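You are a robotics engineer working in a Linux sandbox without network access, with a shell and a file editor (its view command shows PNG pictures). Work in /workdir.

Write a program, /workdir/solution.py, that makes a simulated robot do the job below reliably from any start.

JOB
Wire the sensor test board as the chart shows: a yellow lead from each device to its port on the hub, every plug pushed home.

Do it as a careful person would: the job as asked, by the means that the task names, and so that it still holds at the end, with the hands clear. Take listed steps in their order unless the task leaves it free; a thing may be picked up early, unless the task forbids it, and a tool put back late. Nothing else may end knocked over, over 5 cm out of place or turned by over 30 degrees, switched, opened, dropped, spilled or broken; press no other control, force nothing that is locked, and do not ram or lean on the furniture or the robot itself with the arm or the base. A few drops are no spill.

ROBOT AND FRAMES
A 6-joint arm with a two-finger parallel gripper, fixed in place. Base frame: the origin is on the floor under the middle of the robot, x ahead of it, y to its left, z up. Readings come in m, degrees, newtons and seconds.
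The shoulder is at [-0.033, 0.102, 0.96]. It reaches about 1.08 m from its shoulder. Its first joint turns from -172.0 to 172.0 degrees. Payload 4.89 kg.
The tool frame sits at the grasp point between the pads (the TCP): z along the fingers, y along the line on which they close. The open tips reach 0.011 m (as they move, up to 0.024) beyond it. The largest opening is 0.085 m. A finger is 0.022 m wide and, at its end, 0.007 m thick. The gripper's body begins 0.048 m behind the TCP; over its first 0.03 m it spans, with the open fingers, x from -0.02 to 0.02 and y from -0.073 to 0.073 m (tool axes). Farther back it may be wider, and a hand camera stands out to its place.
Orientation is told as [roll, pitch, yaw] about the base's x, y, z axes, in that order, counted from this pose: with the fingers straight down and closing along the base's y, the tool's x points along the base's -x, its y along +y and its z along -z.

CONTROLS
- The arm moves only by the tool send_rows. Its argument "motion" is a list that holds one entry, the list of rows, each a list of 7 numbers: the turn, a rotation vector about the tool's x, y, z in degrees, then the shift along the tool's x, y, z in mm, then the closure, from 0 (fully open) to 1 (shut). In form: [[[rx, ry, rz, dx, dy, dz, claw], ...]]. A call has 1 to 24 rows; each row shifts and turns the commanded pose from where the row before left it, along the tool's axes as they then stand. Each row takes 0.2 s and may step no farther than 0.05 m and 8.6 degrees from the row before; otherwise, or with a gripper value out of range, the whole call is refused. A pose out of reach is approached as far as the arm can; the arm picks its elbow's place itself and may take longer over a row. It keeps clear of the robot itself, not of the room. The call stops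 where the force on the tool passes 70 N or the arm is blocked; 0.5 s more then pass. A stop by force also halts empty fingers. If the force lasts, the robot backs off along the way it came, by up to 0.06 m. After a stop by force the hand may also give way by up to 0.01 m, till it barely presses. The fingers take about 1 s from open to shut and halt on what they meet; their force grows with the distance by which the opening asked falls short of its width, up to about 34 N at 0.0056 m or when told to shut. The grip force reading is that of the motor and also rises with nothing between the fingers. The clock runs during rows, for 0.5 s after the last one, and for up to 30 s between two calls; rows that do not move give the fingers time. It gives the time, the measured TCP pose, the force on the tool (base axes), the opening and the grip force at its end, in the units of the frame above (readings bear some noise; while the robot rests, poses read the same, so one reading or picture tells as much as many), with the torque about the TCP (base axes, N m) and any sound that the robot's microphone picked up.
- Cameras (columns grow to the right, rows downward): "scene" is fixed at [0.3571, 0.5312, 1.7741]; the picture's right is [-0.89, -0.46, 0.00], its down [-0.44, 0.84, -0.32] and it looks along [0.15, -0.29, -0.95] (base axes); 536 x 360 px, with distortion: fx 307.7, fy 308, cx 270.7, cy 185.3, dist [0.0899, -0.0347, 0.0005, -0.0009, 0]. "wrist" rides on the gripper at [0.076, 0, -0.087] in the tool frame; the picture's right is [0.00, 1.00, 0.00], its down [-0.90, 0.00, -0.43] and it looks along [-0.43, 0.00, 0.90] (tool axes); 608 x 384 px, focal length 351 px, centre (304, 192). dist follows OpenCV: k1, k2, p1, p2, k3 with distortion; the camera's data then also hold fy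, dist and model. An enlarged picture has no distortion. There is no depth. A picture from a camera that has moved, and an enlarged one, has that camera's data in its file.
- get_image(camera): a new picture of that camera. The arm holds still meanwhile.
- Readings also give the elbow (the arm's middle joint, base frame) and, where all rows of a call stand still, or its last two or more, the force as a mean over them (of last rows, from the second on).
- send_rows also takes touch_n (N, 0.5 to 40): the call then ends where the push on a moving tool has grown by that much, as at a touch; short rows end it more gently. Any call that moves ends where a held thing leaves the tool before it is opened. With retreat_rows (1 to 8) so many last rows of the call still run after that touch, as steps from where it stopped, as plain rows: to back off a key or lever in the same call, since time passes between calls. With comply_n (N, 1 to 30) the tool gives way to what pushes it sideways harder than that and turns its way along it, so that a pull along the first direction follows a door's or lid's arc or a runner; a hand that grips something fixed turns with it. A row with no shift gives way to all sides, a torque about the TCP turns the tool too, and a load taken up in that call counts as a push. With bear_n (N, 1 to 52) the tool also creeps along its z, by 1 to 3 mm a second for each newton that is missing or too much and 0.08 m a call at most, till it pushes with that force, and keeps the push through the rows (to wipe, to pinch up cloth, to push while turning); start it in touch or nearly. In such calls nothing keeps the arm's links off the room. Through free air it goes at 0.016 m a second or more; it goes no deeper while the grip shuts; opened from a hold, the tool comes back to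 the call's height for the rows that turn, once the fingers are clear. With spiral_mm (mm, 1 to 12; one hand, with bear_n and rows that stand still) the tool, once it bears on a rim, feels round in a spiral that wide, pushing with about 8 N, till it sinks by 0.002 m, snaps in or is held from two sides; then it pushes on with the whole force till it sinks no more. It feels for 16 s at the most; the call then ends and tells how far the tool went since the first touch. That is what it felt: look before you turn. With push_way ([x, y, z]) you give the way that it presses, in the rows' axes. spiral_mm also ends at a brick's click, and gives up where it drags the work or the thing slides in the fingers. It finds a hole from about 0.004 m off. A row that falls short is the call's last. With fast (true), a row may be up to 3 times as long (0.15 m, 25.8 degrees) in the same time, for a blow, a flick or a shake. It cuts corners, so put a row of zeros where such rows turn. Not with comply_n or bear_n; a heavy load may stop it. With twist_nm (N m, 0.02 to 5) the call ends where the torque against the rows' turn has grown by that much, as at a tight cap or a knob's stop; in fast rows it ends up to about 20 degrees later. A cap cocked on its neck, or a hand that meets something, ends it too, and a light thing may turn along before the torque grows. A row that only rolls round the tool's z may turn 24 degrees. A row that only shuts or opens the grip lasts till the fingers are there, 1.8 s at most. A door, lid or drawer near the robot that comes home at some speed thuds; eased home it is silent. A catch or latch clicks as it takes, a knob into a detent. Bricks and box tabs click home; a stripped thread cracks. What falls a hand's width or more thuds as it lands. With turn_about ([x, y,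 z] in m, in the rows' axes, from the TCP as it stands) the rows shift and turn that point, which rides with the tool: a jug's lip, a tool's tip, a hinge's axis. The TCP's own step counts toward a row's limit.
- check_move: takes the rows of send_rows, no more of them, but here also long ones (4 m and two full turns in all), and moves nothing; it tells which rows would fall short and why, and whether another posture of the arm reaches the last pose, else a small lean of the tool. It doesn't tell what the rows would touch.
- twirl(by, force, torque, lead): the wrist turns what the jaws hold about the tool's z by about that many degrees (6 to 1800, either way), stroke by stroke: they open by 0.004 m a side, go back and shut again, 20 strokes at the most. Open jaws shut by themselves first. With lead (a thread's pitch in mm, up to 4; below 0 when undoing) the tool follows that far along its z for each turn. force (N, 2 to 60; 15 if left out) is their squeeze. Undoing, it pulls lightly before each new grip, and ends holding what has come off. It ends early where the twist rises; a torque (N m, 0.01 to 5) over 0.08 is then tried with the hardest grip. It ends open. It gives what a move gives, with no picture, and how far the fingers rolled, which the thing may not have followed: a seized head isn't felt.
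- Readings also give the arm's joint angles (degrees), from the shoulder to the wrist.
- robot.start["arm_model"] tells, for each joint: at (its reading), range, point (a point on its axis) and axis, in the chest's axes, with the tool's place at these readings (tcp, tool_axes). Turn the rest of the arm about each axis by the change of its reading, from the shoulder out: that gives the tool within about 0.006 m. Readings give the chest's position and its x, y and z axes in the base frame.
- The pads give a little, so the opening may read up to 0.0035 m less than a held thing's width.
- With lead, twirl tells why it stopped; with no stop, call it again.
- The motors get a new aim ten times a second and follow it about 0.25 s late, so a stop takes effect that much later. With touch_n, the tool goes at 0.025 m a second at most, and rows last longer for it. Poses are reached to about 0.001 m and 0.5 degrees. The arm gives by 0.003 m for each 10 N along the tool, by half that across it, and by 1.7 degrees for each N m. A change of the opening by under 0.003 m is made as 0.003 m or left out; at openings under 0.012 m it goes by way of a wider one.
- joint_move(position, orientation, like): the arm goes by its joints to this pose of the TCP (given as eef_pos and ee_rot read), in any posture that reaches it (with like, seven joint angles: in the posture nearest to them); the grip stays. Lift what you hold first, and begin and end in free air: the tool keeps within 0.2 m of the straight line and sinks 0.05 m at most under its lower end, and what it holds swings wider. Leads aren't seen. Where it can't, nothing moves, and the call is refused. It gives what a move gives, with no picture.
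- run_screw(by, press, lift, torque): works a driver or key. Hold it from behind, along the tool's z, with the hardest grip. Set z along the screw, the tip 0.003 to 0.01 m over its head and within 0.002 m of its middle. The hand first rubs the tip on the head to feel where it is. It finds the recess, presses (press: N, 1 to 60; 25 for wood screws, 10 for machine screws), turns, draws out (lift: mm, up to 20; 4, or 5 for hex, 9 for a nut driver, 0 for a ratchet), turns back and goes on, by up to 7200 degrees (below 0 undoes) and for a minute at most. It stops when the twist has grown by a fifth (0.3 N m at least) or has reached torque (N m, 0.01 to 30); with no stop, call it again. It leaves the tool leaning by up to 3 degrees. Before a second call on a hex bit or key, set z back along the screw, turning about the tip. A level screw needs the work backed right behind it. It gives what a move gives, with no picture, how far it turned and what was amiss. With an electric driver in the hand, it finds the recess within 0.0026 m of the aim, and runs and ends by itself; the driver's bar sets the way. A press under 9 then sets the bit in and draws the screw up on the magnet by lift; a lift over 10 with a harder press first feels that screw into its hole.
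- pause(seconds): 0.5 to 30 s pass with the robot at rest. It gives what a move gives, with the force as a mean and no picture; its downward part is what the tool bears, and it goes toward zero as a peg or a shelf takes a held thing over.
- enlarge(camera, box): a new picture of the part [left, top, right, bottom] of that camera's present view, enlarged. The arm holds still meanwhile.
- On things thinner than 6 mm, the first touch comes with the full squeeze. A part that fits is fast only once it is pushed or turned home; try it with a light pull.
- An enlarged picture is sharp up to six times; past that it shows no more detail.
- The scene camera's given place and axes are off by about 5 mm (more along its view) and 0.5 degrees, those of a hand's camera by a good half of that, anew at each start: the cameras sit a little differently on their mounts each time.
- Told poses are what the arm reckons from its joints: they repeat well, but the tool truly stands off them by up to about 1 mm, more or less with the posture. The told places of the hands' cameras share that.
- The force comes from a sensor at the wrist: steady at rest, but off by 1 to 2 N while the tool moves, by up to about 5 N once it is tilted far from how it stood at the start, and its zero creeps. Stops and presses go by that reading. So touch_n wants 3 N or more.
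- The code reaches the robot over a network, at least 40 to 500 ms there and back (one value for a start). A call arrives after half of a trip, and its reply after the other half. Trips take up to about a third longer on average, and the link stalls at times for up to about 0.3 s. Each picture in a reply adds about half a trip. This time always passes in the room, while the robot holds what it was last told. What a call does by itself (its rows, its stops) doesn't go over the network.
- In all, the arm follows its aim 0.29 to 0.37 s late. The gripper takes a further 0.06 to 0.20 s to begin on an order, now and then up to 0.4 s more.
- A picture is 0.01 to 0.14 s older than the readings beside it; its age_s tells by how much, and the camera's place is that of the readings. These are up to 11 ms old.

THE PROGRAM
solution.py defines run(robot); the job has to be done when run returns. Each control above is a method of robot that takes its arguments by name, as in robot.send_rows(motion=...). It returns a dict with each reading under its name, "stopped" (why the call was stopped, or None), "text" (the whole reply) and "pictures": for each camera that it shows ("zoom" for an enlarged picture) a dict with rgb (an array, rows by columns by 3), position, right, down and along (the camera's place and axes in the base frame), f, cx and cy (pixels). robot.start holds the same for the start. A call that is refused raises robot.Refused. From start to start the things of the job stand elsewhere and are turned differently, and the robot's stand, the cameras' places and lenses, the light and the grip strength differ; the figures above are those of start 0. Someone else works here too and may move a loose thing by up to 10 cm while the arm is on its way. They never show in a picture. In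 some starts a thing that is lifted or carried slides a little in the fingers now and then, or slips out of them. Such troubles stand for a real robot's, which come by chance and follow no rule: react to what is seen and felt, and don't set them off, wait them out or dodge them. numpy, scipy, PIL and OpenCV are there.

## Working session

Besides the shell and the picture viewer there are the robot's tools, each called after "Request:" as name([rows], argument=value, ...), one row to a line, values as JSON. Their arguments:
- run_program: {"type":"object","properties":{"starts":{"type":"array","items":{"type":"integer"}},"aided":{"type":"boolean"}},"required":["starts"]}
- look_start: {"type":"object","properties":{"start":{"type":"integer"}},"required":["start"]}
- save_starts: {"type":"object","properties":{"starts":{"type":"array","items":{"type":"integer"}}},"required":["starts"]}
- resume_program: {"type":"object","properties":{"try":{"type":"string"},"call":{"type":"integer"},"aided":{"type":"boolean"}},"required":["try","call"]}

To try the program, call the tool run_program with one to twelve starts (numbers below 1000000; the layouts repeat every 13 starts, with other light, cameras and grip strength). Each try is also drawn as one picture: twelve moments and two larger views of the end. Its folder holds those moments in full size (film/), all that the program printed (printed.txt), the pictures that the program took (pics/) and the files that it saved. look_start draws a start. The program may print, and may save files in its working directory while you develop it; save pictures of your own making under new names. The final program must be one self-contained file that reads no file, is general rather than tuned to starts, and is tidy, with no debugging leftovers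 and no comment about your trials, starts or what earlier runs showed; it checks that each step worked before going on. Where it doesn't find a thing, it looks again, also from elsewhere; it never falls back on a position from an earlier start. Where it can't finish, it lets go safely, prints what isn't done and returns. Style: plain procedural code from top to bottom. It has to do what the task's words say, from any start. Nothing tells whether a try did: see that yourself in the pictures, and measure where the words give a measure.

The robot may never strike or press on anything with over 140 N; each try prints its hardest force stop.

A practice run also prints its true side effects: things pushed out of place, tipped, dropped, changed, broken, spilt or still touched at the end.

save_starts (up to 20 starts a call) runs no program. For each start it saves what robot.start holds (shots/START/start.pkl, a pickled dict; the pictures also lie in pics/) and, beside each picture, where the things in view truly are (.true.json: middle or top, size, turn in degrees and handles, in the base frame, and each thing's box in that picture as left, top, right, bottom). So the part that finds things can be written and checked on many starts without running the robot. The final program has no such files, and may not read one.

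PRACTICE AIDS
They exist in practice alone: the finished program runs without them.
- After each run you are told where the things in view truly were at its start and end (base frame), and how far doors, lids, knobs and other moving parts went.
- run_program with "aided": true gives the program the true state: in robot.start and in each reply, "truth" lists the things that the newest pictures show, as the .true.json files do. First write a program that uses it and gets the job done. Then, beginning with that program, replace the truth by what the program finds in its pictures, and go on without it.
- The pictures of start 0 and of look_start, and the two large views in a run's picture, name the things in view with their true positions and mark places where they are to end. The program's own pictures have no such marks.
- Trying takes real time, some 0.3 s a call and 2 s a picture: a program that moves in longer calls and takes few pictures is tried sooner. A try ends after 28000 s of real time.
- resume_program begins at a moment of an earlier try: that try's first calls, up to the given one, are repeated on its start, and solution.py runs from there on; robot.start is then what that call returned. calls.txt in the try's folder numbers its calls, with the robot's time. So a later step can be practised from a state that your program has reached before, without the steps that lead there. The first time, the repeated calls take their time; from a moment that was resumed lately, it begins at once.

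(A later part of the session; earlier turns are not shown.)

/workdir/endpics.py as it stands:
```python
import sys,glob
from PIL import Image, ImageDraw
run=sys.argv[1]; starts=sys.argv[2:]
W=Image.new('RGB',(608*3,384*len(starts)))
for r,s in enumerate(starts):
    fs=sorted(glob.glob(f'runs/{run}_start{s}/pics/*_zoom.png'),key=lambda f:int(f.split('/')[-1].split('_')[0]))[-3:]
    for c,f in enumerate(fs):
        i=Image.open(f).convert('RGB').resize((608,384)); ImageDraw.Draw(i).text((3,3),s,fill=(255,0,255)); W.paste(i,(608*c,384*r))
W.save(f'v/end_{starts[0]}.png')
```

Request:
run_program(starts=[9201,9202,9203,9204,9205,9206,9207,9208,9209,9210,9211,9213], aided=false)

```text
start 9201: the program ran to its end; ended at 1033 s after 514 calls; force stops 0; side effects: none; picture: runs/057_start9201/film.png
truly, at the start (base frame, m): yellow lead middle [0.447, 0.63, 0.743]; yellow plug middle [0.462, 0.53, 0.747], turned 28.0 degrees; yellow plug middle [0.499, 0.543, 0.747], turned -168.0 degrees; yellow lead middle [0.639, 0.656, 0.743]; yellow plug middle [0.594, 0.564, 0.747], turned -8.0 degrees; yellow plug middle [0.632, 0.554, 0.747], turned 156.0 degrees; yellow lead middle [0.783, 0.503, 0.743]; yellow plug middle [0.811, 0.405, 0.747], turned 38.0 degrees; yellow plug middle [0.847, 0.424, 0.747], turned -166.0 degrees; yellow lead middle [0.756, 0.635, 0.743]; yellow plug middle [0.781, 0.536, 0.747], turned 32.0 degrees; yellow plug middle [0.819, 0.555, 0.747], turned -164.0 degrees; yellow lead middle [0.559, -0.129, 0.743]; yellow plug middle [0.538, -0.029, 0.747], turned 9.0 degrees; yellow plug middle [0.578, -0.029, 0.747], turned 167.0 degrees; yellow lead middle [0.661, -0.072, 0.743]
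truly, at the end (base frame, m): yellow lead middle [0.619, 0.273, 0.808]; yellow plug middle [0.695, 0.215, 0.792], turned -113.0 degrees; yellow plug middle [0.627, 0.326, 0.793], turned -71.0 degrees; yellow lead middle [0.638, 0.346, 0.799]; yellow plug middle [0.583, 0.326, 0.792], turned -108.0 degrees; yellow plug middle [0.695, 0.305, 0.792], turned 98.0 degrees; yellow lead middle [0.692, 0.304, 0.822]; yellow plug middle [0.695, 0.395, 0.792], turned 76.0 degrees; yellow plug middle [0.627, 0.238, 0.792], turned -45.0 degrees; yellow lead middle [0.584, 0.319, 0.818]; yellow plug middle [0.583, 0.282, 0.792], turned 44.0 degrees; yellow plug middle [0.515, 0.37, 0.792], turned -37.0 degrees; yellow lead middle [0.539, 0.175, 0.811]; yellow plug middle [0.516, 0.259, 0.793], turned 1.0 degrees; yellow plug middle [0.583, 0.194, 0.792], turned -71.0 degrees; yellow lead middle [0.606, 0.148, 0.823]

start 9202: the program ran to its end; ended at 1086 s after 546 calls; force stops 0; side effects: none; picture: runs/057_start9202/film.png
truly, at the start (base frame, m): yellow lead middle [0.455, 0.565, 0.743]; yellow plug middle [0.46, 0.464, 0.747], turned 21.0 degrees; yellow plug middle [0.499, 0.474, 0.747], turned -175.0 degrees; yellow lead middle [0.557, 0.567, 0.743]; yellow plug middle [0.546, 0.466, 0.747], turned 12.0 degrees; yellow plug middle [0.586, 0.47, 0.747], turned 176.0 degrees; yellow lead middle [0.689, 0.573, 0.743]; yellow plug middle [0.629, 0.491, 0.747], turned -18.0 degrees; yellow plug middle [0.665, 0.474, 0.747], turned 146.0 degrees; yellow lead middle [0.769, 0.582, 0.743]; yellow plug middle [0.72, 0.493, 0.747], turned -11.0 degrees; yellow plug middle [0.757, 0.481, 0.747], turned 153.0 degrees; yellow lead middle [0.56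, -0.144, 0.743]; yellow plug middle [0.496, -0.064, 0.747], turned 36.0 degrees; yellow plug middle [0.532, -0.046, 0.747], turned -166.0 degrees; yellow lead middle [0.656, -0.14, 0.743]
truly, at the end (base frame, m): yellow lead middle [0.577, 0.201, 0.824]; yellow plug middle [0.645, 0.166, 0.793], turned -113.0 degrees; yellow plug middle [0.577, 0.275, 0.793], turned -86.0 degrees; yellow lead middle [0.596, 0.315, 0.823]; yellow plug middle [0.533, 0.276, 0.792], turned -109.0 degrees; yellow plug middle [0.645, 0.255, 0.792], turned 35.0 degrees; yellow lead middle [0.569, 0.284, 0.816]; yellow plug middle [0.577, 0.189, 0.793], turned -46.0 degrees; yellow plug middle [0.645, 0.345, 0.792], turned 110.0 degrees; yellow lead middle [0.514, 0.303, 0.806]; yellow plug middle [0.533, 0.232, 0.792], turned -124.0 degrees; yellow plug middle [0.465, 0.32, 0.792], turned -142.0 degrees; yellow lead middle [0.617, 0.14, 0.818]; yellow plug middle [0.645, 0.075, 0.792], turned 173.0 degrees; yellow plug middle [0.534, 0.188, 0.793], turned -72.0 degrees; yellow lead middle [0.513, 0.131, 0.83]

start 9203: the program ran to its end; ended at 1032 s after 527 calls; force stops 0; side effects: none; picture: runs/057_start9203/film.png
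truly, at the start (base frame, m): yellow lead middle [0.432, 0.673, 0.743]; yellow plug middle [0.426, 0.571, 0.747], turned 14.0 degrees; yellow plug middle [0.465, 0.577, 0.747], turned 179.0 degrees; yellow lead middle [0.544, 0.652, 0.743]; yellow plug middle [0.546, 0.55, 0.747], turned 19.0 degrees; yellow plug middle [0.585, 0.559, 0.747], turned -176.0 degrees; yellow lead middle [0.635, 0.649, 0.743]; yellow plug middle [0.625, 0.548, 0.747], turned 12.0 degrees; yellow plug middle [0.664, 0.552, 0.747], turned 176.0 degrees; yellow lead middle [0.784, 0.659, 0.743]; yellow plug middle [0.75, 0.564, 0.747], turned -2.0 degrees; yellow plug middle [0.789, 0.558, 0.747], turned 162.0 degrees; yellow lead middle [0.498, -0.048, 0.743]; yellow plug middle [0.486, 0.054, 0.747], turned 4.0 degrees; yellow plug middle [0.526, 0.051, 0.747], turned 162.0 degrees; yellow lead middle [0.598, -0.022, 0.743]
truly, at the end (base frame, m): yellow lead middle [0.571, 0.322, 0.805]; yellow plug middle [0.645, 0.265, 0.792], turned -115.0 degrees; yellow plug middle [0.577, 0.376, 0.792], turned -71.0 degrees; yellow lead middle [0.578, 0.32, 0.825]; yellow plug middle [0.533, 0.376, 0.792], turned -111.0 degrees; yellow plug middle [0.645, 0.355, 0.792], turned 27.0 degrees; yellow lead middle [0.562, 0.371, 0.827]; yellow plug middle [0.576, 0.288, 0.793], turned -30.0 degrees; yellow plug middle [0.644, 0.445, 0.792], turned 104.0 degrees; yellow lead middle [0.461, 0.352, 0.812]; yellow plug middle [0.533, 0.332, 0.792], turned -45.0 degrees; yellow plug middle [0.465, 0.42, 0.792], turned 165.0 degrees; yellow lead middle [0.487, 0.226, 0.812]; yellow plug middle [0.465, 0.31, 0.792], turned -1.0 degrees; yellow plug middle [0.533, 0.244, 0.792], turned -71.0 degrees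; yellow lead middle [0.556, 0.198, 0.824]

start 9204: the program ran to its end; ended at 1603 s after 775 calls; force stops 0; side effects: none; picture: runs/057_start9204/film.png
truly, at the start (base frame, m): yellow lead middle [0.498, 0.583, 0.743]; yellow plug middle [0.48, 0.483, 0.747], turned 8.0 degrees; yellow plug middle [0.52, 0.483, 0.747], turned 172.0 degrees; yellow lead middle [0.587, 0.556, 0.743]; yellow plug middle [0.556, 0.459, 0.747], turned 0.0 degrees; yellow plug middle [0.596, 0.454, 0.747], turned 165.0 degrees; yellow lead middle [0.689, 0.566, 0.743]; yellow plug middle [0.644, 0.475, 0.747], turned -9.0 degrees; yellow plug middle [0.682, 0.465, 0.747], turned 156.0 degrees; yellow lead middle [0.813, 0.547, 0.743]; yellow plug middle [0.767, 0.456, 0.747], turned -9.0 degrees; yellow plug middle [0.805, 0.446, 0.747], turned 155.0 degrees; yellow lead middle [0.517, -0.128, 0.743]; yellow plug middle [0.517, -0.026, 0.747], turned -3.0 degrees; yellow plug middle [0.556, -0.033, 0.747], turned 155.0 degrees; yellow lead middle [0.604, -0.138, 0.743]
truly, at the end (base frame, m): yellow lead middle [0.597, 0.241, 0.817]; yellow plug middle [0.645, 0.165, 0.792], turned -164.0 degrees; yellow plug middle [0.577, 0.275, 0.793], turned 102.0 degrees; yellow lead middle [0.576, 0.227, 0.821]; yellow plug middle [0.533, 0.276, 0.792], turned -111.0 degrees; yellow plug middle [0.645, 0.255, 0.792], turned 28.0 degrees; yellow lead middle [0.574, 0.285, 0.844]; yellow plug middle [0.577, 0.188, 0.792], turned -109.0 degrees; yellow plug middle [0.645, 0.345, 0.792], turned 99.0 degrees; yellow lead middle [0.51, 0.302, 0.804]; yellow plug middle [0.533, 0.232, 0.792], turned -126.0 degrees; yellow plug middle [0.466, 0.319, 0.792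], turned -166.0 degrees; yellow lead middle [0.498, 0.133, 0.814]; yellow plug middle [0.533, 0.144, 0.792], turned -78.0 degrees; yellow plug middle [0.465, 0.21, 0.792], turned -77.0 degrees; yellow lead middle [0.555, 0.097, 0.818]
BELT: the plug slipped out of the fingers
BELT: the plug cannot be gripped where it lies
BELT: the lead's free plug was not found

start 9205: the program ran to its end; ended at 1003 s after 533 calls; force stops 0; side effects: none; picture: runs/057_start9205/film.png
truly, at the start (base frame, m): yellow lead middle [0.573, 0.546, 0.743]; yellow plug middle [0.592, 0.446, 0.747], turned 29.0 degrees; yellow plug middle [0.629, 0.461, 0.747], turned -167.0 degrees; yellow lead middle [0.684, 0.577, 0.743]; yellow plug middle [0.709, 0.479, 0.747], turned 32.0 degrees; yellow plug middle [0.745, 0.496, 0.747], turned -163.0 degrees; yellow lead middle [0.915, 0.49, 0.743]; yellow plug middle [0.914, 0.388, 0.747], turned 17.0 degrees; yellow plug middle [0.953, 0.396, 0.747], turned -178.0 degrees; yellow lead middle [0.812, 0.545, 0.743]; yellow plug middle [0.786, 0.447, 0.747], turned 3.0 degrees; yellow plug middle [0.826, 0.444, 0.747], turned 167.0 degrees; yellow lead middle [0.575, -0.136, 0.743]; yellow plug middle [0.606, -0.039, 0.747], turned -20.0 degrees; yellow plug middle [0.641, -0.058, 0.747], turned 138.0 degrees; yellow lead middle [0.78, -0.168, 0.745]
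truly, at the end (base frame, m): yellow lead middle [0.745, 0.308, 0.818]; yellow plug middle [0.795, 0.255, 0.792], turned -72.0 degrees; yellow plug middle [0.683, 0.276, 0.792], turned -110.0 degrees; yellow lead middle [0.788, 0.24, 0.83]; yellow plug middle [0.728, 0.276, 0.793], turned -76.0 degrees; yellow plug middle [0.795, 0.165, 0.792], turned -26.0 degrees; yellow lead middle [0.661, 0.303, 0.805]; yellow plug middle [0.683, 0.232, 0.792], turned -125.0 degrees; yellow plug middle [0.615, 0.32, 0.792], turned -158.0 degrees; yellow lead middle [0.721, 0.278, 0.81]; yellow plug middle [0.727, 0.188, 0.792], turned -48.0 degrees; yellow plug middle [0.795, 0.345, 0.792], turned 119.0 degrees; yellow lead middle [0.636, 0.127, 0.812]; yellow plug middle [0.615, 0.21, 0.792], turned 3.0 degrees; yellow plug middle [0.683, 0.144, 0.792], turned -70.0 degrees; yellow lead middle [0.649, 0.186, 0.81]

start 9206: the program ran to its end; ended at 1211 s after 542 calls; force stops 0; side effects: none; picture: runs/057_start9206/film.png
truly, at the start (base frame, m): yellow lead middle [0.496, 0.655, 0.743]; yellow plug middle [0.494, 0.554, 0.747], turned 17.0 degrees; yellow plug middle [0.533, 0.561, 0.747], turned -179.0 degrees; yellow lead middle [0.611, 0.664, 0.743]; yellow plug middle [0.599, 0.563, 0.747], turned 11.0 degrees; yellow plug middle [0.639, 0.567, 0.747], turned 176.0 degrees; yellow lead middle [0.678, 0.658, 0.743]; yellow plug middle [0.68, 0.556, 0.747], turned 19.0 degrees; yellow plug middle [0.719, 0.565, 0.747], turned -177.0 degrees; yellow lead middle [0.771, 0.649, 0.743]; yellow plug middle [0.754, 0.549, 0.747], turned 8.0 degrees; yellow plug middle [0.794, 0.55, 0.747], turned 173.0 degrees; yellow lead middle [0.494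, -0.042, 0.743]; yellow plug middle [0.525, 0.055, 0.747], turned -21.0 degrees; yellow plug middle [0.561, 0.036, 0.747], turned 137.0 degrees; yellow lead middle [0.639, -0.025, 0.743]
truly, at the end (base frame, m): yellow lead middle [0.696, 0.319, 0.827]; yellow plug middle [0.695, 0.265, 0.792], turned -112.0 degrees; yellow plug middle [0.627, 0.376, 0.792], turned -74.0 degrees; yellow lead middle [0.631, 0.407, 0.813]; yellow plug middle [0.583, 0.376, 0.792], turned -59.0 degrees; yellow plug middle [0.695, 0.355, 0.792], turned 26.0 degrees; yellow lead middle [0.62, 0.38, 0.812]; yellow plug middle [0.627, 0.288, 0.792], turned -30.0 degrees; yellow plug middle [0.695, 0.445, 0.792], turned 132.0 degrees; yellow lead middle [0.547, 0.387, 0.799]; yellow plug middle [0.583, 0.332, 0.792], turned -124.0 degrees; yellow plug middle [0.515, 0.419, 0.793], turned 178.0 degrees; yellow lead middle [0.536, 0.226, 0.811]; yellow plug middle [0.515, 0.31, 0.792], turned 3.0 degrees; yellow plug middle [0.583, 0.244, 0.792], turned -71.0 degrees; yellow lead middle [0.606, 0.197, 0.824]

start 9207: the program ran to its end; ended at 975 s after 517 calls; force stops 0; side effects: none; picture: runs/057_start9207/film.png
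truly, at the start (base frame, m): yellow lead middle [0.513, 0.546, 0.743]; yellow plug middle [0.545, 0.45, 0.747], turned 36.0 degrees; yellow plug middle [0.58, 0.469, 0.747], turned -160.0 degrees; yellow lead middle [0.653, 0.593, 0.743]; yellow plug middle [0.657, 0.491, 0.747], turned 20.0 degrees; yellow plug middle [0.696, 0.5, 0.747], turned -176.0 degrees; yellow lead middle [0.76, 0.541, 0.743]; yellow plug middle [0.743, 0.44, 0.747], turned 8.0 degrees; yellow plug middle [0.783, 0.441, 0.747], turned 173.0 degrees; yellow lead middle [0.877, 0.563, 0.743]; yellow plug middle [0.88, 0.461, 0.747], turned 20.0 degrees; yellow plug middle [0.919, 0.47, 0.747], turned -176.0 degrees; yellow lead middle [0.649, -0.154, 0.743]; yellow plug middle [0.624, -0.055, 0.747], turned 12.0 degrees; yellow plug middle [0.664, -0.053, 0.747], turned 169.0 degrees; yellow lead middle [0.709, -0.16, 0.743]
truly, at the end (base frame, m): yellow lead middle [0.699, 0.306, 0.822]; yellow plug middle [0.745, 0.255, 0.792], turned -73.0 degrees; yellow plug middle [0.633, 0.276, 0.792], turned -99.0 degrees; yellow lead middle [0.747, 0.247, 0.838]; yellow plug middle [0.678, 0.276, 0.793], turned -76.0 degrees; yellow plug middle [0.745, 0.165, 0.792], turned -50.0 degrees; yellow lead middle [0.671, 0.276, 0.812]; yellow plug middle [0.677, 0.188, 0.792], turned -41.0 degrees; yellow plug middle [0.745, 0.345, 0.792], turned 125.0 degrees; yellow lead middle [0.603, 0.294, 0.799]; yellow plug middle [0.633, 0.232, 0.792], turned -123.0 degrees; yellow plug middle [0.566, 0.319, 0.793], turned -170.0 degrees; yellow lead middle [0.614, 0.131, 0.83]; yellow plug middle [0.633, 0.144, 0.792], turned -79.0 degrees; yellow plug middle [0.565, 0.21, 0.792], turned -74.0 degrees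; yellow lead middle [0.655, 0.098, 0.827]

start 9208: the program ran to its end; ended at 1053 s after 533 calls; force stops 0; side effects: none; picture: runs/057_start9208/film.png
truly, at the start (base frame, m): yellow lead middle [0.362, 0.682, 0.743]; yellow plug middle [0.39, 0.585, 0.747], turned 34.0 degrees; yellow plug middle [0.426, 0.603, 0.747], turned -162.0 degrees; yellow lead middle [0.508, 0.677, 0.743]; yellow plug middle [0.506, 0.575, 0.747], turned 17.0 degrees; yellow plug middle [0.545, 0.582, 0.747], turned -179.0 degrees; yellow lead middle [0.653, 0.686, 0.743]; yellow plug middle [0.601, 0.598, 0.747], turned -14.0 degrees; yellow plug middle [0.638, 0.585, 0.747], turned 149.0 degrees; yellow lead middle [0.718, 0.692, 0.743]; yellow plug middle [0.7, 0.592, 0.747], turned 9.0 degrees; yellow plug middle [0.74, 0.593, 0.747], turned 174.0 degrees; yellow lead middle [0.43, -0.062, 0.743]; yellow plug middle [0.435, 0.04, 0.747], turned -6.0 degrees; yellow plug middle [0.474, 0.03, 0.747], turned 152.0 degrees; yellow lead middle [0.601, -0.052, 0.743]
truly, at the end (base frame, m): yellow lead middle [0.532, 0.297, 0.814]; yellow plug middle [0.595, 0.265, 0.792], turned -114.0 degrees; yellow plug middle [0.527, 0.375, 0.793], turned -82.0 degrees; yellow lead middle [0.543, 0.415, 0.823]; yellow plug middle [0.483, 0.376, 0.792], turned -105.0 degrees; yellow plug middle [0.595, 0.355, 0.792], turned 34.0 degrees; yellow lead middle [0.52, 0.383, 0.818]; yellow plug middle [0.527, 0.288, 0.792], turned -48.0 degrees; yellow plug middle [0.595, 0.445, 0.792], turned 128.0 degrees; yellow lead middle [0.462, 0.402, 0.805]; yellow plug middle [0.483, 0.332, 0.792], turned -111.0 degrees; yellow plug middle [0.415, 0.42, 0.792],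 turned -149.0 degrees; yellow lead middle [0.56, 0.238, 0.82]; yellow plug middle [0.595, 0.175, 0.792], turned 176.0 degrees; yellow plug middle [0.483, 0.288, 0.792], turned -79.0 degrees; yellow lead middle [0.469, 0.267, 0.828]

start 9209: the program ran to its end; ended at 1301 s after 661 calls; force stops 0; side effects: none; picture: runs/057_start9209/film.png
truly, at the start (base frame, m): yellow lead middle [0.529, 0.626, 0.743]; yellow plug middle [0.493, 0.531, 0.747], turned -2.0 degrees; yellow plug middle [0.533, 0.525, 0.747], turned 162.0 degrees; yellow lead middle [0.617, 0.649, 0.743]; yellow plug middle [0.597, 0.546, 0.747], turned 21.0 degrees; yellow plug middle [0.626, 0.554, 0.747], turned 26.0 degrees; yellow lead middle [0.7, 0.598, 0.743]; yellow plug middle [0.688, 0.498, 0.747], turned 84.0 degrees; yellow plug middle [0.727, 0.499, 0.747], turned 158.0 degrees; yellow lead middle [0.792, 0.586, 0.743]; yellow plug middle [0.827, 0.491, 0.747], turned 38.0 degrees; yellow plug middle [0.861, 0.512, 0.747], turned -158.0 degrees; yellow lead middle [0.625, -0.099, 0.744]; yellow plug middle [0.553, -0.028, 0.747], turned 36.0 degrees; yellow plug middle [0.585, -0.004, 0.747], turned -1.0 degrees; yellow lead middle [0.653, -0.081, 0.744]
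truly, at the end (base frame, m): yellow lead middle [0.677, 0.282, 0.839]; yellow plug middle [0.695, 0.215, 0.792], turned -42.0 degrees; yellow plug middle [0.627, 0.326, 0.792], turned 108.0 degrees; yellow lead middle [0.634, 0.365, 0.817]; yellow plug middle [0.583, 0.327, 0.793], turned -55.0 degrees; yellow plug middle [0.695, 0.306, 0.792], turned 17.0 degrees; yellow lead middle [0.634, 0.324, 0.81]; yellow plug middle [0.627, 0.238, 0.792], turned -38.0 degrees; yellow plug middle [0.695, 0.395, 0.792], turned -169.0 degrees; yellow lead middle [0.56, 0.353, 0.804]; yellow plug middle [0.583, 0.282, 0.792], turned -119.0 degrees; yellow plug middle [0.515, 0.37, 0.792], turned -163.0 degrees; yellow lead middle [0.553, 0.181, 0.813]; yellow plug middle [0.583, 0.194, 0.792], turned -78.0 degrees; yellow plug middle [0.515, 0.26, 0.792], turned -85.0 degrees; yellow lead middle [0.604, 0.191, 0.814]
The plug in socket 1 has come out
BELT: the plug is not where it was put

start 9210: the program ran to its end; ended at 1148 s after 589 calls; force stops 0; side effects: none; picture: runs/057_start9210/film.png
truly, at the start (base frame, m): yellow lead middle [0.512, 0.56, 0.743]; yellow plug middle [0.464, 0.47, 0.747], turned -9.0 degrees; yellow plug middle [0.502, 0.459, 0.747], turned 151.0 degrees; yellow lead middle [0.59, 0.62, 0.744]; yellow plug middle [0.553, 0.517, 0.747], turned 162.0 degrees; yellow plug middle [0.59, 0.527, 0.747], turned -179.0 degrees; yellow lead middle [0.643, 0.613, 0.744]; yellow plug middle [0.646, 0.513, 0.747], turned 14.0 degrees; yellow plug middle [0.683, 0.518, 0.747], turned 15.0 degrees; yellow lead middle [0.773, 0.571, 0.743]; yellow plug middle [0.729, 0.48, 0.747], turned -8.0 degrees; yellow plug middle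 [0.767, 0.47, 0.747], turned 157.0 degrees; yellow lead middle [0.527, -0.163, 0.743]; yellow plug middle [0.516, -0.061, 0.747], turned 3.0 degrees; yellow plug middle [0.556, -0.065, 0.747], turned 161.0 degrees; yellow lead middle [0.637, -0.132, 0.743]
truly, at the end (base frame, m): yellow lead middle [0.649, 0.246, 0.819]; yellow plug middle [0.645, 0.166, 0.792], turned -131.0 degrees; yellow plug middle [0.577, 0.276, 0.792], turned -97.0 degrees; yellow lead middle [0.64, 0.252, 0.834]; yellow plug middle [0.645, 0.345, 0.792], turned 47.0 degrees; yellow plug middle [0.577, 0.188, 0.792], turned -57.0 degrees; yellow lead middle [0.598, 0.308, 0.829]; yellow plug middle [0.645, 0.255, 0.792], turned -56.0 degrees; yellow plug middle [0.533, 0.276, 0.792], turned -101.0 degrees; yellow lead middle [0.512, 0.302, 0.805]; yellow plug middle [0.533, 0.232, 0.792], turned -126.0 degrees; yellow plug middle [0.465, 0.32, 0.792], turned -160.0 degrees; yellow lead middle [0.507, 0.129, 0.829]; yellow plug middle [0.533, 0.143, 0.792], turned -79.0 degrees; yellow plug middle [0.465, 0.21, 0.792], turned -79.0 degrees; yellow lead middle [0.554, 0.103, 0.837]

start 9211: the program ran to its end; ended at 1059 s after 561 calls; force stops 0; side effects: none; picture: runs/057_start9211/film.png
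truly, at the start (base frame, m): yellow lead middle [0.453, 0.705, 0.743]; yellow plug middle [0.421, 0.609, 0.747], turned -1.0 degrees; yellow plug middle [0.46, 0.604, 0.747], turned 163.0 degrees; yellow lead middle [0.581, 0.694, 0.745]; yellow plug middle [0.52, 0.611, 0.747], turned 154.0 degrees; yellow plug middle [0.557, 0.596, 0.747], turned 162.0 degrees; yellow lead middle [0.608, 0.643, 0.743]; yellow plug middle [0.6, 0.542, 0.747], turned 16.0 degrees; yellow plug middle [0.639, 0.546, 0.747], turned 176.0 degrees; yellow lead middle [0.741, 0.687, 0.743]; yellow plug middle [0.687, 0.601, 0.747], turned -14.0 degrees; yellow plug middle [0.725, 0.587, 0.747], turned 150.0 degrees; yellow lead middle [0.437, -0.04, 0.743]; yellow plug middle [0.426, 0.062, 0.747], turned 3.0 degrees; yellow plug middle [0.466, 0.058, 0.747], turned 161.0 degrees; yellow lead middle [0.592, -0.082, 0.743]
truly, at the end (base frame, m): yellow lead middle [0.561, 0.349, 0.851]; yellow plug middle [0.527, 0.376, 0.793], turned -74.0 degrees; yellow plug middle [0.595, 0.266, 0.793], turned -14.0 degrees; yellow lead middle [0.541, 0.393, 0.797]; yellow plug middle [0.483, 0.376, 0.792], turned -109.0 degrees; yellow plug middle [0.595, 0.355, 0.792], turned 100.0 degrees; yellow lead middle [0.52, 0.38, 0.813]; yellow plug middle [0.527, 0.288, 0.792], turned -38.0 degrees; yellow plug middle [0.595, 0.445, 0.792], turned 122.0 degrees; yellow lead middle [0.467, 0.404, 0.807]; yellow plug middle [0.483, 0.332, 0.792], turned -114.0 degrees; yellow plug middle [0.415, 0.42, 0.792], turned -134.0 degrees; yellow lead middle [0.561, 0.24, 0.822]; yellow plug middle [0.595, 0.175, 0.792], turned 174.0 degrees; yellow plug middle [0.483, 0.288, 0.792], turned -83.0 degrees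; yellow lead middle [0.469, 0.234, 0.837]

start 9213: the program ran to its end; ended at 1209 s after 586 calls; force stops 0; side effects: none; picture: runs/057_start9213/film.png
truly, at the start (base frame, m): yellow lead middle [0.456, 0.632, 0.743]; yellow plug middle [0.475, 0.532, 0.747], turned 29.0 degrees; yellow plug middle [0.512, 0.547, 0.747], turned -167.0 degrees; yellow lead middle [0.619, 0.64, 0.744]; yellow plug middle [0.565, 0.553, 0.747], turned 23.0 degrees; yellow plug middle [0.603, 0.54, 0.747], turned -113.0 degrees; yellow lead middle [0.656, 0.612, 0.744]; yellow plug middle [0.646, 0.51, 0.747], turned -175.0 degrees; yellow plug middle [0.686, 0.515, 0.747], turned -175.0 degrees; yellow lead middle [0.734, 0.661, 0.743]; yellow plug middle [0.738, 0.559, 0.747], turned 20.0 degrees; yellow plug middle [0.777, 0.568, 0.747], turned -175.0 degrees; yellow lead middle [0.481, -0.106, 0.743]; yellow plug middle [0.434, -0.016, 0.747], turned 25.0 degrees; yellow plug middle [0.472, -0.004, 0.747], turned 72.0 degrees; yellow lead middle [0.538, -0.083, 0.743]
truly, at the end (base frame, m): yellow lead middle [0.572, 0.275, 0.813]; yellow plug middle [0.645, 0.215, 0.792], turned -114.0 degrees; yellow plug middle [0.577, 0.326, 0.792], turned -80.0 degrees; yellow lead middle [0.635, 0.317, 0.836]; yellow plug middle [0.645, 0.395, 0.792], turned 123.0 degrees; yellow plug middle [0.577, 0.238, 0.792], turned -49.0 degrees; yellow lead middle [0.612, 0.353, 0.833]; yellow plug middle [0.645, 0.305, 0.792], turned -51.0 degrees; yellow plug middle [0.533, 0.326, 0.792], turned -103.0 degrees; yellow lead middle [0.515, 0.352, 0.805]; yellow plug middle [0.533, 0.282, 0.792], turned -130.0 degrees; yellow plug middle [0.465, 0.37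, 0.792], turned -142.0 degrees; yellow lead middle [0.612, 0.188, 0.818]; yellow plug middle [0.645, 0.125, 0.792], turned 173.0 degrees; yellow plug middle [0.533, 0.238, 0.792], turned -80.0 degrees; yellow lead middle [0.558, 0.188, 0.825]
```

```bash
cd /workdir; for g in "9201 9202 9203" "9204 9205 9206" "9207 9208 9209" "9210 9211 9213"; do python3 endpics.py 057 $g; done; ls v/end_92*
```

```text
v/end_9201.png
v/end_9204.png
v/end_9207.png
v/end_9210.png
```

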